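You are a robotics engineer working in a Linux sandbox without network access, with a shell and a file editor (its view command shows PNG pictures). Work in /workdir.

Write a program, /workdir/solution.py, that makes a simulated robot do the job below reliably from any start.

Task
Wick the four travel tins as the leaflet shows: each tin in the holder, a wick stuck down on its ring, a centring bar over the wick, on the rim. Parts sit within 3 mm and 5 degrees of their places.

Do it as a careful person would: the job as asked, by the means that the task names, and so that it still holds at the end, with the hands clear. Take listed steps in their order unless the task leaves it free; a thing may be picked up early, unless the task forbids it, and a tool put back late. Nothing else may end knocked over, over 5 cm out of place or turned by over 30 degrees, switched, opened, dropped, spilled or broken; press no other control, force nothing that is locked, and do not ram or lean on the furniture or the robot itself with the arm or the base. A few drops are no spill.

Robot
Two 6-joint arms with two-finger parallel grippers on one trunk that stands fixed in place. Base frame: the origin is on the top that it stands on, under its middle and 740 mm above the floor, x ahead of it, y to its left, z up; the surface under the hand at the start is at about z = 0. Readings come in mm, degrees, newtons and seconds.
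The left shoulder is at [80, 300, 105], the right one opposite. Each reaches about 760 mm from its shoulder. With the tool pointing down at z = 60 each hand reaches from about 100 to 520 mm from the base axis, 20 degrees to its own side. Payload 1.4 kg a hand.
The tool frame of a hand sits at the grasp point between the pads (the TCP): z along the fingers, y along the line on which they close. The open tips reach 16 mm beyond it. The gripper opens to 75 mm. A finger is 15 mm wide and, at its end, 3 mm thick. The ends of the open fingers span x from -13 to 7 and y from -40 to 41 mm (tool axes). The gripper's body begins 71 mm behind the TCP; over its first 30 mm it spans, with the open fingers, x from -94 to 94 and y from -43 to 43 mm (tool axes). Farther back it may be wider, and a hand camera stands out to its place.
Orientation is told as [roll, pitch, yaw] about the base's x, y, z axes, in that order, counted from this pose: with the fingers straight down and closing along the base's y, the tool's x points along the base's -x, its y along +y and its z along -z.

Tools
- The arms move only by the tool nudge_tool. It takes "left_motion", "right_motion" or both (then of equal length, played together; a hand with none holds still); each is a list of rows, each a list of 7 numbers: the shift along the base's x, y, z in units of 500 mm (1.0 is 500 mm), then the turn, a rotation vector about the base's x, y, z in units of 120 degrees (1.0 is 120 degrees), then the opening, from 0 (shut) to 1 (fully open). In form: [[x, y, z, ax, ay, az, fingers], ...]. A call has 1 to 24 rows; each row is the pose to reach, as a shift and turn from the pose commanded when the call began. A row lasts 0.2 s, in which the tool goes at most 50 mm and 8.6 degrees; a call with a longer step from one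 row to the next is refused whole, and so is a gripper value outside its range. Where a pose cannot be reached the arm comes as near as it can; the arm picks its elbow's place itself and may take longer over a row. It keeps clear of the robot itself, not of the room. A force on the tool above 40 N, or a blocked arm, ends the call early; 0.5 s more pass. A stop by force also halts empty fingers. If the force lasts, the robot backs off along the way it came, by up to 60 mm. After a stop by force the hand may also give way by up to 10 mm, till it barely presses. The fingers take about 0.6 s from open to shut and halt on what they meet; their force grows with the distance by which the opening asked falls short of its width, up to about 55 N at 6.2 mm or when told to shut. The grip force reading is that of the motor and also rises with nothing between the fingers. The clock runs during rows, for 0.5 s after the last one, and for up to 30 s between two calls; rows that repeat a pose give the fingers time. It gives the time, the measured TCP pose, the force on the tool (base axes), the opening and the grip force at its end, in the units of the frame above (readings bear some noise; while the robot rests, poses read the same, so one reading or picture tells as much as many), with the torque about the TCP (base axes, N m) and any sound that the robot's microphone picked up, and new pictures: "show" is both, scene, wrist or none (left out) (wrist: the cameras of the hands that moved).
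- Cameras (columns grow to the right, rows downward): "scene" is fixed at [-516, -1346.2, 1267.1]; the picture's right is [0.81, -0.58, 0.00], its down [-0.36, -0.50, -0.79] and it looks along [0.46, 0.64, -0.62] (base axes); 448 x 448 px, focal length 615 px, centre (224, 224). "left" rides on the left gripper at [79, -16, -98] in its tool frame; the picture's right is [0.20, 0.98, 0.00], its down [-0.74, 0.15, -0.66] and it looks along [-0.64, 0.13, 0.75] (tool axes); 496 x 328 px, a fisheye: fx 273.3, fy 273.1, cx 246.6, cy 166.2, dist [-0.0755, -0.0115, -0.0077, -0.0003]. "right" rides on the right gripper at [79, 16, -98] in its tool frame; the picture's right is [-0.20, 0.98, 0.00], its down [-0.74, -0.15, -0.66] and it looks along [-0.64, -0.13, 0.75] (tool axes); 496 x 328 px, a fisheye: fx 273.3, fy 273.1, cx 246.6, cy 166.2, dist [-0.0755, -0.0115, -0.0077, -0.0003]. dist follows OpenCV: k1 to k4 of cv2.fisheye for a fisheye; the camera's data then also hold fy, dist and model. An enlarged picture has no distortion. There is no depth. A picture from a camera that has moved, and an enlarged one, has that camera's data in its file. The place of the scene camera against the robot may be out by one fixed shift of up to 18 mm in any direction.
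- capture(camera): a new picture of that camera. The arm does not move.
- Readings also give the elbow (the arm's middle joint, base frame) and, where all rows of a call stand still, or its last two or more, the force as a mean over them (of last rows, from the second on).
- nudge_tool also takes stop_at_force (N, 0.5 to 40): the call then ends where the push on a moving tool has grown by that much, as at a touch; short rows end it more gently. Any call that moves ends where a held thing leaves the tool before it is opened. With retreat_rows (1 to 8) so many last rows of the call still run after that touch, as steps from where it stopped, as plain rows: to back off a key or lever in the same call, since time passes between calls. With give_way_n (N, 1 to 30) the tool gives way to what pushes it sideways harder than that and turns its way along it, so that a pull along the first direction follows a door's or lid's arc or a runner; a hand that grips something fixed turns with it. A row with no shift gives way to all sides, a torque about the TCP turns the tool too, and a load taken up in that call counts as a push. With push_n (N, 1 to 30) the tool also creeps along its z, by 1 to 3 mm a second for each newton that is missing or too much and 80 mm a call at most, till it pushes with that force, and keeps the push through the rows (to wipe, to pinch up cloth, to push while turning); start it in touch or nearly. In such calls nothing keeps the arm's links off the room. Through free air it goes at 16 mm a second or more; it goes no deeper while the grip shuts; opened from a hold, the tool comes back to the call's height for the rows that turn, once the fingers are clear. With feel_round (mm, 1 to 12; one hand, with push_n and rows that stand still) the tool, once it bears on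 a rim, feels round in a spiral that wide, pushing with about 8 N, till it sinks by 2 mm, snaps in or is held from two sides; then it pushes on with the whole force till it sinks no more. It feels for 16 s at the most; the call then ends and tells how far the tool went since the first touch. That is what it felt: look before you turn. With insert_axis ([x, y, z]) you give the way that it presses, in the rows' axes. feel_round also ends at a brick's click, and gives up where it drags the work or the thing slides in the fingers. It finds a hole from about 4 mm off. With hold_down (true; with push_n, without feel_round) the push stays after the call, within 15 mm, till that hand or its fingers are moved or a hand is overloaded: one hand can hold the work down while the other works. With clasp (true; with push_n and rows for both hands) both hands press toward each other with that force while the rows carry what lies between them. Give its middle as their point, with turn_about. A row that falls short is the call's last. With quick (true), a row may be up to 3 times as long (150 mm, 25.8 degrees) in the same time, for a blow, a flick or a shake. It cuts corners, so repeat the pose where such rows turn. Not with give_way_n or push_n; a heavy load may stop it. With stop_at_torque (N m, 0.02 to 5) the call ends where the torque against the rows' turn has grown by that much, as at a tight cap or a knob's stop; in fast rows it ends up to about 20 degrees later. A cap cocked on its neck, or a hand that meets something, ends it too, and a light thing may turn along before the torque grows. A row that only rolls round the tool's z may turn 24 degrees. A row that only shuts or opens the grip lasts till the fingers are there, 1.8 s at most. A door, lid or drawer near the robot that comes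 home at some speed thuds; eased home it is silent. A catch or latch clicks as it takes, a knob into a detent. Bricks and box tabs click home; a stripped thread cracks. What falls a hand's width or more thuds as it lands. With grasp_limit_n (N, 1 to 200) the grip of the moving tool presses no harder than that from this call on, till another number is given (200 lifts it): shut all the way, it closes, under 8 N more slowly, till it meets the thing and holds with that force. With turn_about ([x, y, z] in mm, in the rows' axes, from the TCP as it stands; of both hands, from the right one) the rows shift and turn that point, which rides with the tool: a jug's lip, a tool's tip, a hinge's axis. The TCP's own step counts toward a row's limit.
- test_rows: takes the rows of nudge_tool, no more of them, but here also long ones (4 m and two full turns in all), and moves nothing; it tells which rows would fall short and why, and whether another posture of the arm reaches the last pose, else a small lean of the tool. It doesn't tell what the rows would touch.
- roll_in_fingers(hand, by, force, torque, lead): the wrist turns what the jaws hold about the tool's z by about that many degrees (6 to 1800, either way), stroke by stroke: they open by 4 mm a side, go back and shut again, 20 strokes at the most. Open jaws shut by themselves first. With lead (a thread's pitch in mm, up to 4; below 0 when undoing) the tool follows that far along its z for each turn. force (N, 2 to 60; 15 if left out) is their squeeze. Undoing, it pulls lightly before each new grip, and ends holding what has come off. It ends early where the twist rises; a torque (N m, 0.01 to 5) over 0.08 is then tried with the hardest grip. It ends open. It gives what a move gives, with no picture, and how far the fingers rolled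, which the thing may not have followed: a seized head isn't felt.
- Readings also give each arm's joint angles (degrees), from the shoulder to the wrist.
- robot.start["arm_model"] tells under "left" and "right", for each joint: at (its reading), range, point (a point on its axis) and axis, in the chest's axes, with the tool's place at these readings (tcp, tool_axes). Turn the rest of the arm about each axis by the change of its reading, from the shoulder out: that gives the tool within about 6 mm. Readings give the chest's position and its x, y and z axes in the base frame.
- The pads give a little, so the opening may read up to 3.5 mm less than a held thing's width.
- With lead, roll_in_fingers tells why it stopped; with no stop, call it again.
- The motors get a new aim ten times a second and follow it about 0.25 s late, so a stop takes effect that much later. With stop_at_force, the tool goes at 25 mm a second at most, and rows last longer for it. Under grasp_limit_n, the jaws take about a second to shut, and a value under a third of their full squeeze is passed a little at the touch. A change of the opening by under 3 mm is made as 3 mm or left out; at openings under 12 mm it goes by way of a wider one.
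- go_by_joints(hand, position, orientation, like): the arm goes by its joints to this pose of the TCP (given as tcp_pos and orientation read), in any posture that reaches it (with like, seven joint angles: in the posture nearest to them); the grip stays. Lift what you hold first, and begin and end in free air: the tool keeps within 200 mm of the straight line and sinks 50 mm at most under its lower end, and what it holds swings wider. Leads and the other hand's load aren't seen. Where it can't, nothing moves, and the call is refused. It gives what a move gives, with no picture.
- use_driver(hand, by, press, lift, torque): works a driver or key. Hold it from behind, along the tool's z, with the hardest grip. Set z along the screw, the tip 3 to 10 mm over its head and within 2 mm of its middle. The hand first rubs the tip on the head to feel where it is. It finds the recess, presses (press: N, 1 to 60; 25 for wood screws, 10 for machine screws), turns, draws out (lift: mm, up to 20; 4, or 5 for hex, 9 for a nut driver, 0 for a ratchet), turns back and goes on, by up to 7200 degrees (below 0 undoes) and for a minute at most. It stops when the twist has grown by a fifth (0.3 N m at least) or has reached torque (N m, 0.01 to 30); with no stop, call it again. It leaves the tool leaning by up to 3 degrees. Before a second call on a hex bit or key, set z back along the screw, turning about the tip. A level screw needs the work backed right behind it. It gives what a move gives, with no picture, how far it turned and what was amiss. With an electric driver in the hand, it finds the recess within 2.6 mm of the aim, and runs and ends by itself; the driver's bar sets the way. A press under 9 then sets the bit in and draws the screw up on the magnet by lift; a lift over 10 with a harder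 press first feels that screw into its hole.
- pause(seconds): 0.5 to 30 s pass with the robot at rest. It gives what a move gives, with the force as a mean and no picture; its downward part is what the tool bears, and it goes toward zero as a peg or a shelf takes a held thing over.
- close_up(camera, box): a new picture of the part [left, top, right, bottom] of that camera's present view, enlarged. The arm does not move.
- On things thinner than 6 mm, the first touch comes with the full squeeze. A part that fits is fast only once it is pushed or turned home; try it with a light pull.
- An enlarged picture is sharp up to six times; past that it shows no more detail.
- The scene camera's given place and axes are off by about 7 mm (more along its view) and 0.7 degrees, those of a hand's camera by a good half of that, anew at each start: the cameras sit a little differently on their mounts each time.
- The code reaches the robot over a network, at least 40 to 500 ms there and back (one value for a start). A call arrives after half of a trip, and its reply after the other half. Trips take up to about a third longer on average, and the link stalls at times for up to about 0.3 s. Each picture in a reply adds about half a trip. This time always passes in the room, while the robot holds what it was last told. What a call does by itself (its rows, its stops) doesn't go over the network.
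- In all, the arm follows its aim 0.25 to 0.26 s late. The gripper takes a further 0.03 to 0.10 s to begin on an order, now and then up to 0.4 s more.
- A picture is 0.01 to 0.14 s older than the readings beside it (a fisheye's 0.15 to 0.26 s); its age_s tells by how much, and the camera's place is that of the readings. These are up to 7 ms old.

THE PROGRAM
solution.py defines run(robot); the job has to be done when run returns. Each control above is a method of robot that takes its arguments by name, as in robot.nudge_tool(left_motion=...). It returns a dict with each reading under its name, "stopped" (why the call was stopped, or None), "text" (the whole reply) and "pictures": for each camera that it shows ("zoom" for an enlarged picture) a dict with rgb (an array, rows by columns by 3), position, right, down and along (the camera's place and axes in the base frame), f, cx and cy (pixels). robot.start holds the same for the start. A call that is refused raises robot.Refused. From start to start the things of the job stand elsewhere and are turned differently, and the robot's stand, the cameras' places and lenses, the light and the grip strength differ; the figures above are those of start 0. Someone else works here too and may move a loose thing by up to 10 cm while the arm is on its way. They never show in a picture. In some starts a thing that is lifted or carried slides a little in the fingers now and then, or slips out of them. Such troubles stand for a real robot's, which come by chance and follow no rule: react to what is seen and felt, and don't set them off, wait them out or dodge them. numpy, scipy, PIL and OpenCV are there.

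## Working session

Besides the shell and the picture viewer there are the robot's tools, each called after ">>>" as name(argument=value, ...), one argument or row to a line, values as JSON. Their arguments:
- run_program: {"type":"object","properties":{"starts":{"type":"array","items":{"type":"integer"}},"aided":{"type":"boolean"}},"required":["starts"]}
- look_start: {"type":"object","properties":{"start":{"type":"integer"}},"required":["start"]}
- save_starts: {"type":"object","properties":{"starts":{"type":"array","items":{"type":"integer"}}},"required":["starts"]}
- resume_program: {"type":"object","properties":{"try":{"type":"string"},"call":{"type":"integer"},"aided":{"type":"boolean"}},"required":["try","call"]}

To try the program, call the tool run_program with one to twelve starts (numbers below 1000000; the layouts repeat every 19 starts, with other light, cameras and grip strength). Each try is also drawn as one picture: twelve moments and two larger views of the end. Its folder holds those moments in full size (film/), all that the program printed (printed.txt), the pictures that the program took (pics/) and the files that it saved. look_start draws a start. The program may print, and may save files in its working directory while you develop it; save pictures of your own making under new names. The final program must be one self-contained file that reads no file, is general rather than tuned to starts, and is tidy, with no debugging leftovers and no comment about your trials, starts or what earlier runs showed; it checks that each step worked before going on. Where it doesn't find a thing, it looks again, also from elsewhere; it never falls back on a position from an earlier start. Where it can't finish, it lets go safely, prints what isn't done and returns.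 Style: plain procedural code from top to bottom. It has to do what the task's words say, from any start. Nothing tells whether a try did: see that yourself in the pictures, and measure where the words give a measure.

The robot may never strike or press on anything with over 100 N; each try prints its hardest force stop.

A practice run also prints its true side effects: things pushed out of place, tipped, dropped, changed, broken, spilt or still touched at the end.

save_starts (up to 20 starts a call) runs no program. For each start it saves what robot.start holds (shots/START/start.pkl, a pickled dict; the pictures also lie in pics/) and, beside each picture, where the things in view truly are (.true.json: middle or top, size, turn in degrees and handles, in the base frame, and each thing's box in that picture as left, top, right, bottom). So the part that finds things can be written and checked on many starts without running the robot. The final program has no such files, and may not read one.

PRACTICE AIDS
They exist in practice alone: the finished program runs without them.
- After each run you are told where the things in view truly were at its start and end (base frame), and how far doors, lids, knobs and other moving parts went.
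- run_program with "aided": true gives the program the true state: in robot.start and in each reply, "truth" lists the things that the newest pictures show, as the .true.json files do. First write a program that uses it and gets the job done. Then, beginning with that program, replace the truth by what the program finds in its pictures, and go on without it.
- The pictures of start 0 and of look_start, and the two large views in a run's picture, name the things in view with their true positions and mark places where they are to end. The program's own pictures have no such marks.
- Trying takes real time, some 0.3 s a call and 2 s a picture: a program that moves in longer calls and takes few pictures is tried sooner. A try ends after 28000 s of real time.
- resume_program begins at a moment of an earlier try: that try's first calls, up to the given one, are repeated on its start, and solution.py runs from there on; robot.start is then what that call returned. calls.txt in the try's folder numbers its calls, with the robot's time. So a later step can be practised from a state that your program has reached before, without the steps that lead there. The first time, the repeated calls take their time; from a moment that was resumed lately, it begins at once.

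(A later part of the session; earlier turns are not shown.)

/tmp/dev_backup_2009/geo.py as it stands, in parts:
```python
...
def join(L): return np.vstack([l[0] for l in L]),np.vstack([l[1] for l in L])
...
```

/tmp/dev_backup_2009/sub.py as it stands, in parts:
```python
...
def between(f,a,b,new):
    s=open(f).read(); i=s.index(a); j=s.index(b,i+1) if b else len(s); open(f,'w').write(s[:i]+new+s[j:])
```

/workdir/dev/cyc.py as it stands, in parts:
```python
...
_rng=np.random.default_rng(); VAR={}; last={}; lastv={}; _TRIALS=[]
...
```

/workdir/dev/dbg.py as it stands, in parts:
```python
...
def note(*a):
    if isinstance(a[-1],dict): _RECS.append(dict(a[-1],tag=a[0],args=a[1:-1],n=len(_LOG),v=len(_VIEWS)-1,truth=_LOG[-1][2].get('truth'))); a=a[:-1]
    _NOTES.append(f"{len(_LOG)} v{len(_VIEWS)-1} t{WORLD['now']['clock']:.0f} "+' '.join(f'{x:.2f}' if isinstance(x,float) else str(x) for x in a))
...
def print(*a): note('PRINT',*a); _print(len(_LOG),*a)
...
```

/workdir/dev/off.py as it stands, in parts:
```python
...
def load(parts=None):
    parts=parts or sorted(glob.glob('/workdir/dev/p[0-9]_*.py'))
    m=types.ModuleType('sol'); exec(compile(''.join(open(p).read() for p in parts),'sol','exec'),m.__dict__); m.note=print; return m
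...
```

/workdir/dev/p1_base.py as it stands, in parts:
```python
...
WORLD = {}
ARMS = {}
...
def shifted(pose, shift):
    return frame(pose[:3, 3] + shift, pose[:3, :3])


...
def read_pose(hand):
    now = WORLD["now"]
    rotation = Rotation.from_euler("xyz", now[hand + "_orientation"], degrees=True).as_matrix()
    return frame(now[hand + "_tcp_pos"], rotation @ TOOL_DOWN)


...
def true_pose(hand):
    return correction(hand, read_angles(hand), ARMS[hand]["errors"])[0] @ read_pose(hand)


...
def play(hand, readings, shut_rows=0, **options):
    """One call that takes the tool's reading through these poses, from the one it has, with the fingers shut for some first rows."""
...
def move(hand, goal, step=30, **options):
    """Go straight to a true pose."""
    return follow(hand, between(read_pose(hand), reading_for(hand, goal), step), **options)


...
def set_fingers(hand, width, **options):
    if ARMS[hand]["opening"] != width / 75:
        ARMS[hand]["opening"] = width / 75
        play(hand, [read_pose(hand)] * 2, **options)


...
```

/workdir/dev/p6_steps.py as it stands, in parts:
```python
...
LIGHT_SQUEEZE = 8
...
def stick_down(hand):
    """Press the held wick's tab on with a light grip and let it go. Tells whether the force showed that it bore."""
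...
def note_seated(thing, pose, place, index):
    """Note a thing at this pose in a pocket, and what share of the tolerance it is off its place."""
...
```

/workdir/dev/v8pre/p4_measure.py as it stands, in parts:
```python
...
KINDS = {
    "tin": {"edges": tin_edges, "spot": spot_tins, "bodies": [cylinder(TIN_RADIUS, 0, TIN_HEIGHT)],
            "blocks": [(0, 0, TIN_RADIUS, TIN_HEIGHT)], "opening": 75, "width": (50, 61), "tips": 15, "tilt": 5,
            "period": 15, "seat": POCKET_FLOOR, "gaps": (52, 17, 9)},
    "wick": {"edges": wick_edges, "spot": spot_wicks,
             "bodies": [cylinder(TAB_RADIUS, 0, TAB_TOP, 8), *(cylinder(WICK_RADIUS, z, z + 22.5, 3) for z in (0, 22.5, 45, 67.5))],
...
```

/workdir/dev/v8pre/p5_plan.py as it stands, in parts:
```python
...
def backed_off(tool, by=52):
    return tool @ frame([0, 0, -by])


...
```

```bash
cd /workdir/dev; export OMP_NUM_THREADS=1 OPENBLAS_NUM_THREADS=1; python3 - <<'E'
import pickle,numpy as np
np.set_printoptions(suppress=True,linewidth=250,precision=1)
rows=pickle.load(open('/tmp/rows5.pkl','rb'))
for S in sorted({r['S'] for r in rows}):
  for v in 'AB':
    print(S,v,' '.join(f"{'' if r['ok'] else 'XX'}{r['seq'][-2]['t']-r['seq'][-3]['t']:.1f}/g{r['seq'][-3]['ff']:.0f}" for r in rows if r['S']==S and r['v']==v))
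E
python3 - <<'E'
import pickle,glob
for d in sorted(glob.glob('/workdir/runs/051_*'))[4:6]:
    D=pickle.load(open(d+'/log.pkl','rb'))
    import collections
    c=collections.Counter(l[:150] for n,a,r in D['log'] for l in r['text'].split('\n') if not l.startswith(('left_','right_','chest','clock')) and 'joints allow' not in l)
    print(d,c.most_common(12))
E
```

```text
160 A 2.6/g8 2.7/g8 2.6/g9 2.6/g9 2.6/g9 2.7/g9 2.6/g9 2.4/g9 2.7/g8
160 B 3.6/g8 3.7/g10 3.6/g32 3.6/g9 3.7/g9 3.6/g8 XX3.7/g31 3.6/g9 3.6/g9 3.6/g9 3.6/g8
163 A 2.9/g9 2.9/g9 2.9/g8 3.0/g8 2.8/g8 3.0/g9 2.9/g8 2.9/g9 3.0/g9 3.0/g9 2.9/g9 3.1/g10
163 B 3.8/g29 4.0/g8 3.8/g8 3.9/g9 3.9/g9 XX4.0/g9 4.0/g8 3.9/g32
164 A 2.5/g9 2.5/g10 2.5/g9 2.6/g9 2.5/g9 2.5/g8 2.6/g10 2.6/g9 2.6/g9 2.5/g9 2.5/g9
164 B 3.6/g8 3.6/g9 3.6/g9 3.6/g9 3.6/g58 3.6/g9 3.5/g9 3.5/g58 3.6/g9
167 A 2.7/g9 2.7/g20 2.7/g8 2.7/g10 XX2.7/g30 2.7/g9 2.7/g9 2.7/g21
167 B 3.7/g8 3.7/g9 3.8/g8 3.6/g18 3.7/g9 3.7/g9 3.8/g20 3.7/g8 3.8/g9 3.7/g10
171 A 2.6/g9 2.7/g10 2.7/g8 2.6/g12 2.7/g25 2.6/g9 2.7/g9 2.6/g9 2.6/g9
171 B 3.6/g8 3.6/g9 3.7/g9 3.6/g9 3.7/g28 3.6/g9 3.7/g9 3.7/g8 3.6/g9 3.7/g29 3.7/g9
173 A 2.6/g9 2.6/g8 2.6/g9 2.5/g9 XX2.6/g29 2.6/g9 XX2.4/g8 2.6/g9 2.5/g9 XX2.6/g9
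173 B 3.5/g9 XX3.5/g11 XX3.5/g18 3.5/g9 3.5/g18 3.6/g9 3.5/g9 3.6/g56 3.6/g9 3.5/g8
177 A XX2.7/g8 2.8/g26 3.2/g9 2.8/g9 XX2.6/g9 2.8/g19
177 B 3.8/g9 3.7/g8 3.8/g9 3.7/g9 3.8/g18
180 A XX2.8/g10 2.9/g9 XX2.9/g9 XX2.9/g10 3.3/g10 2.9/g10 3.0/g10 3.0/g32 2.9/g10
180 B 3.9/g21 4.0/g9 3.9/g10 3.9/g10
/workdir/runs/051_start171 [('taken', 159), ("stopped in row 1 (right hand): the force on the tool changed by as much as was asked; the commanded pose now lies on the row's line, as far along as t", 49), ('3.26 times; it has an f, cx and cy of its own', 16), ('3.28 times; it has an f, cx and cy of its own', 15), ('3.25 times; it has an f, cx and cy of its own', 13), ('3.38 times; it has an f, cx and cy of its own', 8), ('2.70 times; it has an f, cx and cy of its own', 7), ('3.60 times; it has an f, cx and cy of its own', 7), ('3.36 times; it has an f, cx and cy of its own', 7), ('3.06 times; it has an f, cx and cy of its own', 6), ('2.73 times; it has an f, cx and cy of its own', 6), ('3.70 times; it has an f, cx and cy of its own', 6)]
/workdir/runs/051_start173 [('taken', 158), ("stopped in row 1 (right hand): the force on the tool changed by as much as was asked; the commanded pose now lies on the row's line, as far along as t", 39), ('3.43 times; it has an f, cx and cy of its own', 23), ('3.41 times; it has an f, cx and cy of its own', 14), ('3.42 times; it has an f, cx and cy of its own', 12), ('4.72 times; it has an f, cx and cy of its own', 8), ('3.20 times; it has an f, cx and cy of its own', 7), ('2.84 times; it has an f, cx and cy of its own', 7), ('3.40 times; it has an f, cx and cy of its own', 7), ('3.72 times; it has an f, cx and cy of its own', 6), ('3.49 times; it has an f, cx and cy of its own', 6), ('3.74 times; it has an f, cx and cy of its own', 6)]
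```

```bash
cd /workdir/dev; export OMP_NUM_THREADS=1 OPENBLAS_NUM_THREADS=1; mkdir -p v8a; cp p*.py v8a/; cat sub.py; python3 - <<'E'
from sub import *
between('p6_steps.py','def stick_down(hand):','def note_seated(','''def stick_down(hand):
    """Press the held wick's tab on with a light grip and let it go. Tells whether the force showed that it bore."""
    for depths in ((1, 2, 3, 4, 5, 5.5, 5.5), (1, 2, 2), (1, 2, 2), (1, 2, 2)):
        reply = play(hand, [shifted(read_pose(hand), [0, 0, -depth]) for depth in depths], grasp_limit_n=LIGHT_SQUEEZE)
        note("stick", reply[hand + "_wrist_force"][2])
        if bore := reply[hand + "_wrist_force"][2] > 8.5:
            break
    # The fingers open while they still press, for a tab peels off if its wick is held while the arm eases.
    ARMS[hand].update(held=None, opening=KINDS["wick"]["opening"] / 75)
    play(hand, [read_pose(hand)] * 3, shut_rows=1)
    move(hand, backed_off(true_pose(hand)))
    return bore


''')
E
sed -n '/^def stick_down/,/^def inspect(/p' p6_steps.py; cat build_cyc.sh
```

```text
def sub(f,*pairs):
    s=open(f).read()
    for a,b in zip(pairs[::2],pairs[1::2]):
        assert s.count(a)==1,(f,a,s.count(a)); s=s.replace(a,b)
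    open(f,'w').write(s)
def between(f,a,b,new):
    s=open(f).read(); i=s.index(a); j=s.index(b,i+1) if b else len(s); open(f,'w').write(s[:i]+new+s[j:])
def stick_down(hand):
    """Press the held wick's tab on with a light grip and let it go. Tells whether the force showed that it bore."""
    for depths in ((1, 2, 3, 4, 5, 5.5, 5.5), (1, 2, 2), (1, 2, 2), (1, 2, 2)):
        reply = play(hand, [shifted(read_pose(hand), [0, 0, -depth]) for depth in depths], grasp_limit_n=LIGHT_SQUEEZE)
        note("stick", reply[hand + "_wrist_force"][2])
        if bore := reply[hand + "_wrist_force"][2] > 8.5:
            break
    # The fingers open while they still press, for a tab peels off if its wick is held while the arm eases.
    ARMS[hand].update(held=None, opening=KINDS["wick"]["opening"] / 75)
    play(hand, [read_pose(hand)] * 3, shut_rows=1)
    move(hand, backed_off(true_pose(hand)))
    return bore


def note_seated(thing, pose, place, index):
    """Note a thing at this pose in a pocket, and what share of the tolerance it is off its place."""
    miss = apply(inverse(place), pose[:3, 3])
    lean = np.degrees(np.arccos(min(1, pose[:3, 2] @ place[:3, 2])))
    twist = wrap(bearing(pose[:, 0]) - bearing(place[:, 0]), 180) if thing["kind"] == "bar" else 0
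    off = max(np.hypot(*miss[:2]) / 3, abs(miss[2]) / 5, lean / 5, abs(twist) / 5)
    note("sits", 1.0, miss, lean, twist, thing["kind"], dict(kind=thing["kind"], pose=pose, place=place, camera=true_pose(WORLD["hand"]) @ ARMS[WORLD["hand"]]["mount"]))
    thing.update(pose=pose, place=place, off=off, pocket=index, level=KINDS[thing["kind"]]["seat"])


def inspect(hand, thing, index):
cd /workdir/dev; cat p[0-9]_*.py dbg.py cyc.py $1 > ../solution.py; python3 -c "import ast;ast.parse(open('../solution.py').read())"
```

```bash
cd /workdir/dev; cat > var9.py <<'E'
NTRIALS=20
def choose(k): return dict(v='CR'[_rng.integers(2)])
_close_on=close_on
def close_on(hand,thing,squeeze=30):
    _close_on(hand,thing,squeeze)
    if squeeze==LIGHT_SQUEEZE:
        VAR.setdefault('g',[]).append(WORLD['now'][hand+'_finger_force'])
        for _ in range(2):
            if VAR.get('v')=='R' and WORLD['now'][hand+'_finger_force']>14:
                ARMS[hand]['held']=None; set_fingers(hand,14); _close_on(hand,thing,squeeze); VAR['g'].append(WORLD['now'][hand+'_finger_force'])
E
sh build_cyc.sh var9.py
```

```text
(no output)
```

>>> run_program(
  starts=[171,173,177,180,181,182,183,184,185,186],
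  aided=true,
)

```text
start 171: the program ran to its end; ended at 2195 s after 1869 calls; force stops 0; side effects: none; picture: runs/052_start171/film.png
truly, at the start (base frame, mm): travel tin middle [214.0, 223.0, 19.0], turned -63.0 degrees; tabbed wick middle [441.0, -93.0, 51.0], turned 92.0 degrees; centring bar middle [459.0, -623.0, 11.0], turned 170.0 degrees; travel tin middle [413.0, 194.0, 19.0], turned -127.0 degrees; tabbed wick middle [442.0, -141.0, 51.0], turned 92.0 degrees; centring bar middle [238.0, -425.0, 11.0], turned 106.0 degrees; travel tin middle [340.0, 74.0, 19.0], turned -80.0 degrees; tabbed wick middle [444.0, -189.0, 51.0], turned 92.0 degrees; centring bar middle [336.0, -545.0, 11.0], turned 11.0 degrees; travel tin middle [149.0, -71.0, 19.0], turned 65.0 degrees; tabbed wick middle [445.0, -237.0, 51.0], turned 92.0 degrees; centring bar middle [397.0, -415.0, 11.0], turned -85.0 degrees; wick plate middle [438.0, -166.0, 3.0], turned -88.0 degrees; leaflet middle [585.0, -175.0, 133.0], turned -90.0 degrees; wick spool middle [630.0, 325.0, 40.0], turned 90.0 degrees; lid carton middle [630.0, -655.0, 40.0], turned -97.0 degrees
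truly, at the end (base frame, mm): travel tin middle [320.0, -41.0, 25.0], turned -105.0 degrees; tabbed wick middle [321.0, -130.0, 55.0], turned 63.0 degrees; centring bar middle [319.0, -311.0, 48.0], turned 179.0 degrees; travel tin middle [321.0, -130.0, 25.0], turned -170.0 degrees; tabbed wick middle [321.0, -40.0, 55.0], turned 72.0 degrees; centring bar middle [320.0, -40.0, 48.0], turned -178.0 degrees; travel tin middle [320.0, -221.0, 25.0], turned -111.0 degrees; tabbed wick middle [320.0, -310.0, 55.0], turned 35.0 degrees; centring bar middle [318.0, -220.0, 48.0], turned 3.0 degrees; travel tin middle [321.0, -310.0, 25.0], turned -11.0 degrees; tabbed wick middle [319.0, -220.0, 55.0], turned 101.0 degrees; centring bar middle [320.0, -129.0, 48.0], turned 0.0 degrees; mould tube middle [340.0, 810.0, 45.0], turned 90.0 degrees; mould tube middle [408.0, 845.0, 45.0], turned 90.0 degrees
clock 2194.4 calls 1869 views 505 cpu 187

start 173: the program ran to its end; ended at 2030 s after 1867 calls; force stops 0; side effects: none; picture: runs/052_start173/film.png
truly, at the start (base frame, mm): travel tin middle [142.0, -25.0, 19.0], turned 116.0 degrees; tabbed wick middle [461.0, -101.0, 51.0], turned 95.0 degrees; centring bar middle [439.0, -406.0, 11.0], turned 82.0 degrees; travel tin middle [443.0, 40.0, 19.0], turned -58.0 degrees; tabbed wick middle [466.0, -149.0, 51.0], turned 95.0 degrees; centring bar middle [458.0, -318.0, 11.0], turned -16.0 degrees; travel tin middle [362.0, 157.0, 19.0], turned -124.0 degrees; tabbed wick middle [470.0, -197.0, 51.0], turned 95.0 degrees; centring bar middle [415.0, -572.0, 11.0], turned -53.0 degrees; travel tin middle [534.0, 152.0, 19.0], turned 80.0 degrees; tabbed wick middle [474.0,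 -245.0, 51.0], turned 95.0 degrees; centring bar middle [156.0, -571.0, 11.0], turned 93.0 degrees; wick plate middle [463.0, -174.0, 3.0], turned -85.0 degrees; wick spool middle [630.0, 325.0, 40.0], turned 90.0 degrees; leaflet middle [619.0, -175.0, 133.0], turned -90.0 degrees; lid carton middle [630.0, -655.0, 40.0], turned -97.0 degrees
truly, at the end (base frame, mm): travel tin middle [320.0, -311.0, 25.0], turned 56.0 degrees; tabbed wick middle [319.0, -130.0, 55.0], turned 63.0 degrees; centring bar middle [319.0, -219.0, 48.0], turned -175.0 degrees; travel tin middle [320.0, -221.0, 25.0], turned -57.0 degrees; tabbed wick middle [320.0, -311.0, 55.0], turned 40.0 degrees; centring bar middle [319.0, -311.0, 48.0], turned -5.0 degrees; travel tin middle [320.0, -39.0, 25.0], turned -147.0 degrees; tabbed wick middle [321.0, -219.0, 55.0], turned 54.0 degrees; centring bar middle [318.0, -130.0, 48.0], turned 1.0 degrees; travel tin middle [320.0, -130.0, 25.0], turned 36.0 degrees; tabbed wick middle [319.0, -40.0, 55.0], turned 157.0 degrees; centring bar middle [318.0, -39.0, 48.0], turned -174.0 degrees
clock 2029.9 calls 1867 views 498 cpu 180

start 177: the program ran to its end; ended at 2401 s after 1809 calls; force stops 0; side effects: none; picture: runs/052_start177/film.png
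truly, at the start (base frame, mm): travel tin middle [336.0, 178.0, 19.0], turned -39.0 degrees; tabbed wick middle [470.0, -112.0, 51.0], turned 83.0 degrees; centring bar middle [352.0, -635.0, 11.0], turned 111.0 degrees; travel tin middle [557.0, 160.0, 19.0], turned 62.0 degrees; tabbed wick middle [464.0, -160.0, 51.0], turned 83.0 degrees; centring bar middle [251.0, -643.0, 11.0], turned -173.0 degrees; travel tin middle [452.0, 1.0, 19.0], turned -73.0 degrees; tabbed wick middle [459.0, -208.0, 51.0], turned 83.0 degrees; centring bar middle [337.0, -465.0, 11.0], turned 140.0 degrees; travel tin middle [204.0, -19.0, 19.0], turned 85.0 degrees; tabbed wick middle [453.0, -255.0, 51.0], turned 83.0 degrees; centring bar middle [508.0, -525.0, 11.0], turned 12.0 degrees; wick plate middle [457.0, -183.0, 3.0], turned -97.0 degrees; leaflet middle [619.0, -175.0, 133.0], turned -90.0 degrees; wick spool middle [630.0, 325.0, 40.0], turned 90.0 degrees; lid carton middle [630.0, -655.0, 40.0], turned -97.0 degrees
truly, at the end (base frame, mm): travel tin middle [328.0, -31.0, 39.0], turned -52.0 degrees; tabbed wick middle [496.0, -264.0, 32.0], turned 101.0 degrees; centring bar middle [509.0, -272.0, 21.0], turned -20.0 degrees; travel tin middle [471.0, -250.0, 40.0], turned 134.0 degrees; centring bar middle [342.0, -17.0, 51.0], turned 147.0 degrees; travel tin middle [319.0, -311.0, 25.0], turned -90.0 degrees; tabbed wick middle [320.0, -221.0, 55.0], turned 50.0 degrees; centring bar middle [319.0, -220.0, 48.0], turned 170.0 degrees; travel tin middle [320.0, -221.0, 25.0], turned 34.0 degrees; tabbed wick middle [320.0, -309.0, 55.0], turned 39.0 degrees; centring bar middle [320.0, -311.0, 48.0], turned -2.0 degrees
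clock 2400.8 calls 1809 views 470 cpu 178

start 180: the program ran to its end; ended at 2750 s after 1879 calls; force stops 0; side effects: none; picture: runs/052_start180/film.png
truly, at the start (base frame, mm): travel tin middle [183.0, -130.0, 19.0], turned 104.0 degrees; tabbed wick middle [434.0, -92.0, 51.0], turned 98.0 degrees; centring bar middle [271.0, -563.0, 11.0], turned 55.0 degrees; travel tin middle [174.0, 213.0, 19.0], turned 7.0 degrees; tabbed wick middle [440.0, -140.0, 51.0], turned 98.0 degrees; centring bar middle [423.0, -490.0, 11.0], turned 58.0 degrees; travel tin middle [204.0, 68.0, 19.0], turned 69.0 degrees; tabbed wick middle [447.0, -188.0, 51.0], turned 98.0 degrees; centring bar middle [437.0, -362.0, 11.0], turned -127.0 degrees; travel tin middle [313.0, 210.0, 19.0], turned 48.0 degrees; tabbed wick middle [454.0, -235.0, 51.0], turned 98.0 degrees; centring bar middle [178.0, -268.0, 11.0], turned 152.0 degrees; wick plate middle [439.0, -164.0, 3.0], turned -82.0 degrees; leaflet middle [611.0, -181.0, 133.0], turned -89.0 degrees; wick spool middle [630.0, 325.0, 40.0], turned 90.0 degrees; lid carton middle [630.0, -655.0, 40.0], turned -97.0 degrees
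truly, at the end (base frame, mm): travel tin middle [320.0, -221.0, 25.0], turned 39.0 degrees; tabbed wick middle [321.0, -220.0, 55.0], turned 48.0 degrees; centring bar middle [320.0, -39.0, 48.0], turned 179.0 degrees; travel tin middle [320.0, -39.0, 25.0], turned -68.0 degrees; tabbed wick middle [320.0, -38.0, 55.0], turned 69.0 degrees; centring bar middle [319.0, -221.0, 48.0], turned -4.0 degrees; travel tin middle [320.0, -311.0, 25.0], turned -8.0 degrees; tabbed wick middle [320.0, -311.0, 55.0], turned 32.0 degrees; centring bar middle [320.0, -129.0, 48.0], turned -172.0 degrees; travel tin middle [320.0, -131.0, 25.0], turned 10.0 degrees; tabbed wick middle [320.0, -129.0, 55.0], turned 117.0 degrees; centring bar middle [319.0, -312.0, 48.0], turned 176.0 degrees
clock 2749.7 calls 1879 views 484 cpu 176

start 181: the program ran to its end; ended at 2873 s after 1984 calls; force stops 0; side effects: none; picture: runs/052_start181/film.png
truly, at the start (base frame, mm): travel tin middle [143.0, 488.0, 19.0], turned -33.0 degrees; tabbed wick middle [371.0, 129.0, 51.0], turned 93.0 degrees; centring bar middle [111.0, 111.0, 11.0], turned -103.0 degrees; travel tin middle [3.0, 136.0, 19.0], turned -116.0 degrees; tabbed wick middle [374.0, 81.0, 51.0], turned 93.0 degrees; centring bar middle [344.0, -223.0, 11.0], turned -55.0 degrees; travel tin middle [345.0, 293.0, 19.0], turned -56.0 degrees; tabbed wick middle [376.0, 33.0, 51.0], turned 93.0 degrees; centring bar middle [295.0, 165.0, 11.0], turned 98.0 degrees; travel tin middle [288.0, 498.0, 19.0], turned 168.0 degrees; tabbed wick middle [379.0, -15.0, 51.0], turned 93.0 degrees; centring bar middle [356.0, -131.0, 11.0], turned -39.0 degrees; lid carton middle [530.0, -355.0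, 40.0], turned -97.0 degrees; leaflet middle [519.0, 125.0, 133.0], turned -90.0 degrees; wick plate middle [370.0, 57.0, 3.0], turned -87.0 degrees; wick spool middle [530.0, 625.0, 40.0], turned 90.0 degrees
truly, at the end (base frame, mm): travel tin middle [220.0, 261.0, 25.0], turned -100.0 degrees; tabbed wick middle [221.0, 261.0, 55.0], turned 177.0 degrees; centring bar middle [220.0, 170.0, 48.0], turned 0.0 degrees; travel tin middle [220.0, 81.0, 25.0], turned -102.0 degrees; tabbed wick middle [221.0, -10.0, 55.0], turned 92.0 degrees; centring bar middle [220.0, 84.0, 48.0], turned -2.0 degrees; travel tin middle [221.0, -10.0, 25.0], turned -119.0 degrees; tabbed wick middle [221.0, 83.0, 55.0], turned 109.0 degrees; centring bar middle [220.0, 261.0, 48.0], turned -1.0 degrees; travel tin middle [220.0, 171.0, 25.0], turned 94.0 degrees; tabbed wick middle [221.0, 170.0, 55.0], turned 117.0 degrees; centring bar middle [221.0, -9.0, 48.0], turned -1.0 degrees; wick spool middle [530.0, 625.0, 40.0], turned 90.0 degrees; lid carton middle [530.0, -355.0, 40.0], turned -97.0 degrees
truly, parts that move: kettle switch turns from 0 (shut) to 14 (open) degrees: 0 at the start, 0 to 0 on the way, 0 at the end
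clock 2872.7 calls 1984 views 510 cpu 196

start 182: the program ran to its end; ended at 2041 s after 1890 calls; force stops 0; side effects: none; picture: runs/052_start182/film.png
truly, at the start (base frame, mm): travel tin middle [136.0, 73.0, 19.0], turned -114.0 degrees; tabbed wick middle [470.0, -57.0, 51.0], turned 79.0 degrees; centring bar middle [339.0, -458.0, 11.0], turned 171.0 degrees; travel tin middle [557.0, 113.0, 19.0], turned -158.0 degrees; tabbed wick middle [461.0, -104.0, 51.0], turned 79.0 degrees; centring bar middle [222.0, -436.0, 11.0], turned -151.0 degrees; travel tin middle [360.0, 175.0, 19.0], turned -170.0 degrees; tabbed wick middle [451.0, -151.0, 51.0], turned 79.0 degrees; centring bar middle [434.0, -312.0, 11.0], turned 33.0 degrees; travel tin middle [240.0, 57.0, 19.0], turned 56.0 degrees; tabbed wick middle [442.0, -198.0, 51.0], turned 79.0 degrees; centring bar middle [364.0, -579.0, 11.0], turned 78.0 degrees; wick plate middle [451.0, -127.0, 3.0], turned -101.0 degrees; leaflet middle [619.0, -175.0, 133.0], turned -90.0 degrees; wick spool middle [630.0, 325.0, 40.0], turned 90.0 degrees; lid carton middle [630.0, -655.0, 40.0], turned -97.0 degrees
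truly, at the end (base frame, mm): travel tin middle [320.0, -220.0, 25.0], turned 169.0 degrees; tabbed wick middle [322.0, -41.0, 55.0], turned 68.0 degrees; travel tin middle [320.0, -131.0, 25.0], turned -170.0 degrees; tabbed wick middle [320.0, -219.0, 55.0], turned 54.0 degrees; centring bar middle [321.0, -41.0, 48.0], turned 180.0 degrees; travel tin middle [321.0, -40.0, 25.0], turned 161.0 degrees; tabbed wick middle [321.0, -131.0, 55.0], turned 68.0 degrees; centring bar middle [319.0, -311.0, 48.0], turned -4.0 degrees; travel tin middle [320.0, -311.0, 25.0], turned -48.0 degrees; tabbed wick middle [320.0, -310.0, 55.0], turned 38.0 degrees; mould tube middle [340.0, 810.0, 45.0], turned 90.0 degrees; mould tube middle [340.0, 880.0, 45.0], turned 90.0 degrees; mould tube middle [408.0, 845.0, 45.0], turned 90.0 degrees
clock 2040.7 calls 1890 views 517 cpu 185

start 183: the program ran to its end; ended at 1860 s after 1591 calls; force stops 0; side effects: none; picture: runs/052_start183/film.png
truly, at the start (base frame, mm): travel tin middle [165.0, -90.0, 19.0], turned 109.0 degrees; tabbed wick middle [447.0, -181.0, 51.0], turned 81.0 degrees; centring bar middle [244.0, -482.0, 11.0], turned -27.0 degrees; travel tin middle [277.0, 123.0, 19.0], turned -67.0 degrees; tabbed wick middle [440.0, -229.0, 51.0], turned 81.0 degrees; centring bar middle [331.0, -552.0, 11.0], turned -102.0 degrees; travel tin middle [427.0, 67.0, 19.0], turned -178.0 degrees; tabbed wick middle [432.0, -276.0, 51.0], turned 81.0 degrees; centring bar middle [213.0, -211.0, 11.0], turned 164.0 degrees; travel tin middle [288.0, 242.0, 19.0], turned 150.0 degrees; tabbed wick middle [425.0, -323.0, 51.0], turned 81.0 degrees; centring bar middle [557.0, -468.0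, 11.0], turned 148.0 degrees; wick spool middle [630.0, 325.0, 40.0], turned 90.0 degrees; wick plate middle [431.0, -251.0, 3.0], turned -99.0 degrees; lid carton middle [630.0, -655.0, 40.0], turned -97.0 degrees; leaflet middle [618.0, -194.0, 133.0], turned -90.0 degrees
truly, at the end (base frame, mm): travel tin middle [321.0, -310.0, 25.0], turned 57.0 degrees; tabbed wick middle [320.0, -310.0, 55.0], turned 75.0 degrees; centring bar middle [442.0, -416.0, 10.0], turned 44.0 degrees; travel tin middle [320.0, -130.0, 25.0], turned -61.0 degrees; tabbed wick middle [428.0, -310.0, 55.0], turned 63.0 degrees; centring bar middle [320.0, -309.0, 48.0], turned -1.0 degrees; travel tin middle [401.0, -375.0, 33.0], turned -121.0 degrees; tabbed wick middle [421.0, -395.0, 23.0], turned 41.0 degrees; centring bar middle [319.0, -131.0, 48.0], turned -177.0 degrees; travel tin middle [427.0, -310.0, 25.0], turned 102.0 degrees; tabbed wick middle [320.0, -130.0, 55.0], turned 179.0 degrees; centring bar middle [428.0, -310.0, 48.0], turned 156.0 degrees; wick plate middle [431.0, -251.0, 3.0], turned -99.0 degrees
67 Trying again: the tin is not where it was.
124 Trying again: the tin slipped out of the fingers.
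157 Trying again: the right hand was stopped on its way.
159 Trying again: the tin slipped out of the fingers.
434 Trying again: the bar slipped out of the fingers.
clock 1859.5 calls 1591 views 420 cpu 215

start 184: the program ran to its end; ended at 1738 s after 1091 calls; force stops 0; side effects: none; picture: runs/052_start184/film.png
truly, at the start (base frame, mm): travel tin middle [180.0, -175.0, 19.0], turned -79.0 degrees; tabbed wick middle [465.0, -254.0, 51.0], turned 87.0 degrees; centring bar middle [467.0, -485.0, 11.0], turned 86.0 degrees; travel tin middle [202.0, -76.0, 19.0], turned -31.0 degrees; tabbed wick middle [462.0, -302.0, 51.0], turned 87.0 degrees; centring bar middle [311.0, -577.0, 11.0], turned -144.0 degrees; travel tin middle [224.0, 132.0, 19.0], turned 78.0 degrees; tabbed wick middle [460.0, -350.0, 51.0], turned 87.0 degrees; centring bar middle [113.0, -445.0, 11.0], turned 52.0 degrees; travel tin middle [434.0, 95.0, 19.0], turned 131.0 degrees; tabbed wick middle [457.0, -398.0, 51.0], turned 87.0 degrees; centring bar middle [240.0, -691.0, 11.0], turned 55.0 degrees; wick plate middle [456.0, -326.0, 3.0], turned -93.0 degrees; leaflet middle [616.0, -291.0, 133.0], turned -89.0 degrees; wick spool middle [630.0, 225.0, 40.0], turned 90.0 degrees; mould tube middle [340.0, 710.0, 45.0], turned 90.0 degrees
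truly, at the end (base frame, mm): travel tin middle [320.0, -319.0, 25.0], turned 144.0 degrees; tabbed wick middle [320.0, -138.0, 55.0], turned 119.0 degrees; centring bar middle [499.0, -340.0, 23.0], turned -14.0 degrees; travel tin middle [452.0, -526.0, 28.0], turned 96.0 degrees; tabbed wick middle [488.0, -338.0, 30.0], turned 44.0 degrees; centring bar middle [326.0, -309.0, 48.0], turned 149.0 degrees; travel tin middle [455.0, -322.0, 39.0], turned 141.0 degrees; tabbed wick middle [327.0, -309.0, 55.0], turned 131.0 degrees; centring bar middle [492.0, -528.0, 9.0], turned -89.0 degrees; travel tin middle [320.0, -140.0, 25.0], turned 105.0 degrees; tabbed wick middle [489.0, -528.0, 8.0], turned -98.0 degrees; centring bar middle [319.0, -138.0, 48.0], turned -170.0 degrees; wick plate middle [456.0, -327.0, 3.0], turned -93.0 degrees
clock 1737.6 calls 1091 views 268 cpu 136

start 185: the program ran to its end; ended at 2124 s after 1696 calls; force stops 0; side effects: none; picture: runs/052_start185/film.png
truly, at the start (base frame, mm): travel tin middle [525.0, 177.0, 19.0], turned -66.0 degrees; tabbed wick middle [455.0, -91.0, 51.0], turned 78.0 degrees; centring bar middle [206.0, -150.0, 11.0], turned -14.0 degrees; travel tin middle [347.0, 184.0, 19.0], turned 27.0 degrees; tabbed wick middle [445.0, -138.0, 51.0], turned 78.0 degrees; centring bar middle [493.0, -484.0, 11.0], turned -83.0 degrees; travel tin middle [134.0, -54.0, 19.0], turned -39.0 degrees; tabbed wick middle [434.0, -185.0, 51.0], turned 78.0 degrees; centring bar middle [234.0, -417.0, 11.0], turned 95.0 degrees; travel tin middle [446.0, 17.0, 19.0], turned -1.0 degrees; tabbed wick middle [424.0, -231.0, 51.0], turned 78.0 degrees; centring bar middle [300.0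, -577.0, 11.0], turned -177.0 degrees; wick plate middle [434.0, -160.0, 3.0], turned -102.0 degrees; leaflet middle [613.0, -192.0, 133.0], turned -90.0 degrees; wick spool middle [630.0, 325.0, 40.0], turned 90.0 degrees; lid carton middle [630.0, -655.0, 40.0], turned -97.0 degrees
truly, at the end (base frame, mm): travel tin middle [320.0, -130.0, 25.0], turned -110.0 degrees; tabbed wick middle [321.0, -129.0, 55.0], turned 109.0 degrees; centring bar middle [320.0, -129.0, 48.0], turned 3.0 degrees; travel tin middle [320.0, -39.0, 25.0], turned -7.0 degrees; tabbed wick middle [319.0, -39.0, 55.0], turned 85.0 degrees; centring bar middle [318.0, -39.0, 48.0], turned -2.0 degrees; travel tin middle [319.0, -310.0, 25.0], turned -113.0 degrees; tabbed wick middle [315.0, -206.0, 46.0], turned 77.0 degrees; centring bar middle [311.0, -203.0, 52.0], turned -153.0 degrees; travel tin middle [320.0, -220.0, 25.0], turned 2.0 degrees; tabbed wick middle [318.0, -310.0, 55.0], turned 26.0 degrees; centring bar middle [317.0, -310.0, 48.0], turned 180.0 degrees
clock 2123.4 calls 1696 views 435 cpu 169

start 186: the program ran to its end; ended at 2377 s after 1986 calls; force stops 1, the hardest at 40 N; side effects: none; picture: runs/052_start186/film.png
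truly, at the start (base frame, mm): travel tin middle [179.0, 20.0, 19.0], turned -140.0 degrees; tabbed wick middle [467.0, -52.0, 51.0], turned 91.0 degrees; centring bar middle [404.0, -396.0, 11.0], turned 30.0 degrees; travel tin middle [289.0, 97.0, 19.0], turned -139.0 degrees; tabbed wick middle [468.0, -100.0, 51.0], turned 91.0 degrees; centring bar middle [173.0, -269.0, 11.0], turned -158.0 degrees; travel tin middle [311.0, 247.0, 19.0], turned -83.0 degrees; tabbed wick middle [469.0, -148.0, 51.0], turned 91.0 degrees; centring bar middle [515.0, -536.0, 11.0], turned -87.0 degrees; travel tin middle [450.0, 47.0, 19.0], turned -124.0 degrees; tabbed wick middle [470.0, -196.0, 51.0], turned 91.0 degrees; centring bar middle [361.0, -476.0, 11.0], turned -143.0 degrees; wick plate middle [464.0, -124.0, 3.0], turned -89.0 degrees; leaflet middle [615.0, -183.0, 133.0], turned -91.0 degrees; wick spool middle [630.0, 325.0, 40.0], turned 90.0 degrees; lid carton middle [630.0, -655.0, 40.0], turned -97.0 degrees
truly, at the end (base frame, mm): travel tin middle [319.0, -310.0, 25.0], turned 112.0 degrees; tabbed wick middle [319.0, -312.0, 55.0], turned 34.0 degrees; centring bar middle [321.0, -221.0, 48.0], turned -6.0 degrees; travel tin middle [320.0, -220.0, 25.0], turned 170.0 degrees; tabbed wick middle [322.0, -40.0, 55.0], turned 55.0 degrees; centring bar middle [320.0, -129.0, 48.0], turned 1.0 degrees; travel tin middle [321.0, -40.0, 25.0], turned -123.0 degrees; tabbed wick middle [321.0, -220.0, 55.0], turned 48.0 degrees; centring bar middle [321.0, -40.0, 48.0], turned -5.0 degrees; travel tin middle [320.0, -129.0, 25.0], turned -158.0 degrees; tabbed wick middle [321.0, -128.0, 55.0], turned 49.0 degrees; centring bar middle [317.0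, -311.0, 48.0], turned 178.0 degrees
182 Trying again: the left hand was stopped on its way.
clock 2376.9 calls 1986 views 544 cpu 199
```

```bash
cd /workdir/dev; export OMP_NUM_THREADS=1 OPENBLAS_NUM_THREADS=1; python3 an5.py 052; python3 - <<'E'
import pickle,numpy as np
np.set_printoptions(suppress=True,linewidth=250,precision=1)
rows=pickle.load(open('/tmp/rows5.pkl','rb'))
for S in sorted({r['S'] for r in rows}):
    print(S,' '.join(f"{'' if r['ok'] else 'XX'}{r['seq'][-2]['t']-r['seq'][-3]['t']:.1f}/F{r['seq'][-3]['F'][2]:.0f}/g{'>'.join(str(round(g)) for g in r.get('g',[]))}" for r in rows if r['S']==S))
print(sum(r['ok'] for r in rows),len(rows))
for r in rows:
    if not r['ok']:
        s=r['seq']
        print('ok' if r['ok'] else 'XX',r['S'],r['v'],r['index'],r['hand'],'L' if r['loosened'] else '-',r['t0'],r['t1'],r['offs'],'e',r['e'][-1][:2],'|',' '.join(f"[{x['p'][0]:.1f} {x['p'][1]:.1f} {x['p'][2]:.1f} F{x['F'][0]:.0f},{x['F'][1]:.0f},{x['F'][2]:.0f} o{x['op']:.1f}]" for x in s[1:-1]))
E
grep "TRIAL FAIL" ../runs/052_*/notes.txt | cut -c9-200
```

```text
171 1.4/F9/g8 1.4/F10/g9 1.5/F11/g55 1.4/F9/g19>10 1.4/F10/g9 1.4/F14/g8>29>9>29 1.5/F11/g8 1.5/F11/g6 1.5/F14/g8 1.4/F14/g9 1.5/F10/g9>8 1.4/F10/g9 1.5/F15/g8 1.4/F11/g9 1.4/F12/g8>30>9 1.4/F11/g54 1.4/F14/g9 1.4/F9/g8 1.5/F9/g13 1.4/F11/g9
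173 1.4/F12/g9 1.3/F10/g8>30>9 1.3/F13/g9>10 1.4/F10/g9 1.4/F13/g8 1.3/F12/g9 1.4/F11/g9 1.3/F10/g9 1.3/F12/g56>9>31>9 1.3/F11/g8 1.6/F10/g8 1.3/F10/g8 1.4/F11/g9 1.4/F10/g8 1.4/F11/g9 XX1.3/F9/g10 1.4/F10/g9 1.4/F10/g9 1.4/F9/g9 1.4/F11/g9
177 1.5/F12/g56 1.7/F16/g9>30 1.5/F11/g8 1.5/F10/g8 1.5/F16/g18 1.6/F11/g9 1.6/F10/g56>9 1.6/F13/g8>12>18 1.6/F12/g8>32 1.6/F12/g9>8>8 1.6/F11/g9 1.5/F10/g8 1.6/F10/g9 1.6/F9/g8 1.6/F10/g8
180 1.7/F10/g9 1.7/F10/g9 1.7/F12/g21 1.8/F9/g9 1.6/F11/g22>10>10 1.6/F12/g9 1.7/F10/g10 1.7/F11/g9 1.7/F14/g9 1.7/F10/g9 1.7/F11/g10 1.7/F9/g60 1.7/F13/g9 1.7/F9/g9 1.7/F9/g9 1.7/F10/g9 1.7/F10/g10 1.6/F11/g9 1.7/F9/g9 1.6/F12/g10
181 1.7/F11/g10 1.6/F9/g19>11 1.7/F16/g11 1.7/F15/g11 1.7/F11/g10 XX1.6/F10/g11 1.6/F15/g19>12>20>11 1.6/F12/g11 1.6/F13/g10 1.7/F11/g11 1.7/F14/g11 1.7/F16/g11 1.7/F11/g10>11 XX1.6/F11/g11>11 1.6/F14/g11 1.7/F15/g10 1.6/F12/g11 1.7/F11/g11 1.7/F14/g11 1.6/F14/g10>30>11>11
182 1.5/F13/g8 1.4/F11/g9 1.4/F11/g9>30 1.3/F10/g8 1.4/F10/g9>10 1.4/F10/g9 1.4/F9/g9 1.4/F9/g9 1.4/F12/g9 1.4/F10/g9 1.3/F11/g8>10 1.4/F10/g9 1.3/F13/g9>8 1.3/F10/g9 1.3/F10/g9 1.6/F9/g9>30>9 1.4/F10/g8 1.4/F12/g9 1.3/F10/g8 1.4/F10/g9
183 1.4/F13/g9 1.4/F12/g9 1.4/F11/g9 1.4/F11/g9 1.4/F12/g9 1.4/F9/g9 1.4/F11/g9 1.4/F11/g9 1.4/F10/g8 1.4/F14/g58 1.4/F10/g19>9>9 1.4/F13/g8 1.4/F14/g18
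184 1.8/F11/g8 1.8/F13/g9 1.7/F12/g8 1.8/F12/g8 1.8/F13/g9 1.8/F12/g9
185 1.6/F11/g8 1.5/F12/g9 1.6/F14/g9>11 XX1.6/F11/g18 1.5/F15/g12 1.5/F12/g9 1.6/F9/g9 1.5/F10/g9 1.5/F11/g9 1.5/F11/g8 1.5/F13/g8 1.5/F13/g21>10 1.6/F9/g8 1.6/F12/g8 1.6/F11/g8 1.5/F11/g8
186 1.4/F13/g9>32>9 XX1.5/F16/g21 1.5/F9/g9 1.4/F11/g58 1.4/F13/g9 1.5/F11/g9 1.6/F9/g8 1.5/F10/g10>32>9 1.4/F14/g37>9>32>9>32>9>58>9 1.4/F11/g8>32>9 1.4/F9/g8 1.5/F9/g9 1.4/F12/g9>9 1.4/F12/g9>32 1.5/F10/g9 1.4/F11/g9>33>10 1.4/F13/g9>6>9 1.5/F10/g9 1.4/F11/g18 1.4/F9/g9
165 170
XX 173 C 3 right - [1, 1, 1] [28, 36, 28] [0.46, 0.47, 0.94] e [-0.7  0.3] | [0.1 -0.1 -0.5 F0,0,-0 o1.9] [-0.3 -0.5 -1.6 F1,-1,9 o1.9] [-0.2 -0.6 -3.8 F0,0,0 o24.1]
XX 181 R 1 right L [1, 1, 1] [26, 32, 26] [0.37, 0.52, 0.61] e [1.4 0.6] | [-0.2 -1.0 0.3 F-1,0,0 o1.9] [-0.9 -1.1 -1.0 F1,-0,10 o1.9] [-1.0 -0.8 -4.6 F-0,0,0 o24.0]
XX 181 R 1 right L [1, 1, 1] [27, 34, 27] [0.37, 0.47, 0.51] e [ 1.1 -0.8] | [-0.4 0.2 -1.0 F-1,-0,4 o1.9] [-0.8 0.3 -2.4 F-0,-0,7 o1.9] [-0.3 0.6 -2.7 F1,-0,11 o1.9] [-0.3 0.7 -5.8 F-1,-0,1 o24.0]
XX 185 C 3 right L [2, 3, 2] [27, 35, 27] [0.24, 0.42, 0.28] e [ 0.6 -1.1] | [0.4 0.1 0.3 F-0,-0,-0 o1.6] [-0.2 0.8 -1.5 F0,-1,11 o1.6] [0.3 1.0 -4.9 F-1,1,0 o23.8]
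XX 186 C 1 right L [0, 0, 0] [28, 34, 28] [0.24, 0.35, 0.53] e [-0.9 -0.6] | [0.4 0.0 -0.8 F0,0,-0 o1.7] [-0.4 0.4 -2.7 F0,-0,16 o1.7] [-0.2 1.5 -7.6 F0,1,-0 o23.8]
052_start177/notes.txt:684 v177 t930 TRIAL FAIL Setback('the tin slipped out of the fingers')
052_start177/notes.txt:1353 v356 t1803 TRIAL FAIL Setback('the tin slipped out of the fingers')
052_start177/notes.txt:1591 v415 t2110 TRIAL FAIL Setback('a wick and its bar are not seen in their place')
052_start177/notes.txt:1790 v466 t2370 TRIAL FAIL Setback('the tin slipped out of the fingers')
052_start177/notes.txt:1807 v469 t2393 TRIAL FAIL Setback('a wick and its bar are not seen in their place')
052_start183/notes.txt:766 v209 t945 TRIAL FAIL Setback('the tin slipped out of the fingers')
052_start183/notes.txt:983 v264 t1185 TRIAL FAIL Setback('a wick and its bar are not seen in their place')
052_start183/notes.txt:1194 v319 t1422 TRIAL FAIL Setback('a wick and its bar are not seen in their place')
052_start183/notes.txt:1317 v348 t1558 TRIAL FAIL Setback('the tin slipped out of the fingers')
052_start183/notes.txt:1426 v377 t1677 TRIAL FAIL Setback('a wick and its bar are not seen in their place')
052_start183/notes.txt:1517 v400 t1772 TRIAL FAIL Setback('a wick and its bar are not seen in their place')
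052_start183/notes.txt:1589 v419 t1852 TRIAL FAIL Setback('a wick and its bar are not seen in their place')
052_start184/notes.txt:541 v138 t870 TRIAL FAIL Setback('the tin slipped out of the fingers')
052_start184/notes.txt:644 v163 t1034 TRIAL FAIL Setback('the tin slipped out of the fingers')
052_start184/notes.txt:713 v180 t1140 TRIAL FAIL Setback('the tin slipped out of the fingers')
052_start184/notes.txt:727 v183 t1162 TRIAL FAIL Setback('a wick and its bar are not seen in their place')
052_start184/notes.txt:803 v202 t1279 TRIAL FAIL Setback('a wick and its bar are not seen in their place')
052_start184/notes.txt:817 v205 t1300 TRIAL FAIL Setback('a wick and its bar are not seen in their place')
052_start184/notes.txt:832 v208 t1325 TRIAL FAIL Setback('a wick and its bar are not seen in their place')
052_start184/notes.txt:916 v227 t1454 TRIAL FAIL Setback('a wick and its bar are not seen in their place')
052_start184/notes.txt:930 v230 t1475 TRIAL FAIL Setback('a wick and its bar are not seen in their place')
052_start184/notes.txt:943 v233 t1499 TRIAL FAIL Setback('a wick and its bar are not seen in their place')
052_start184/notes.txt:1017 v252 t1617 TRIAL FAIL Setback('a wick and its bar are not seen in their place')
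052_start184/notes.txt:1034 v255 t1642 TRIAL FAIL Setback('a wick and its bar are not seen in their place')
052_start184/notes.txt:1048 v258 t1666 TRIAL FAIL Setback('a wick and its bar are not seen in their place')
052_start184/notes.txt:1087 v267 t1729 TRIAL FAIL Setback('the tin slipped out of the fingers')
052_start185/notes.txt:795 v209 t1012 TRIAL FAIL Setback('a wick and its bar are not seen in their place')
052_start185/notes.txt:1029 v268 t1302 TRIAL FAIL Setback('a wick and its bar are not seen in their place')
052_start185/notes.txt:1302 v335 t1637 TRIAL FAIL Setback('a wick and its bar are not seen in their place')
052_start185/notes.txt:1555 v398 t1946 TRIAL FAIL Setback('a wick and its bar are not seen in their place')
```

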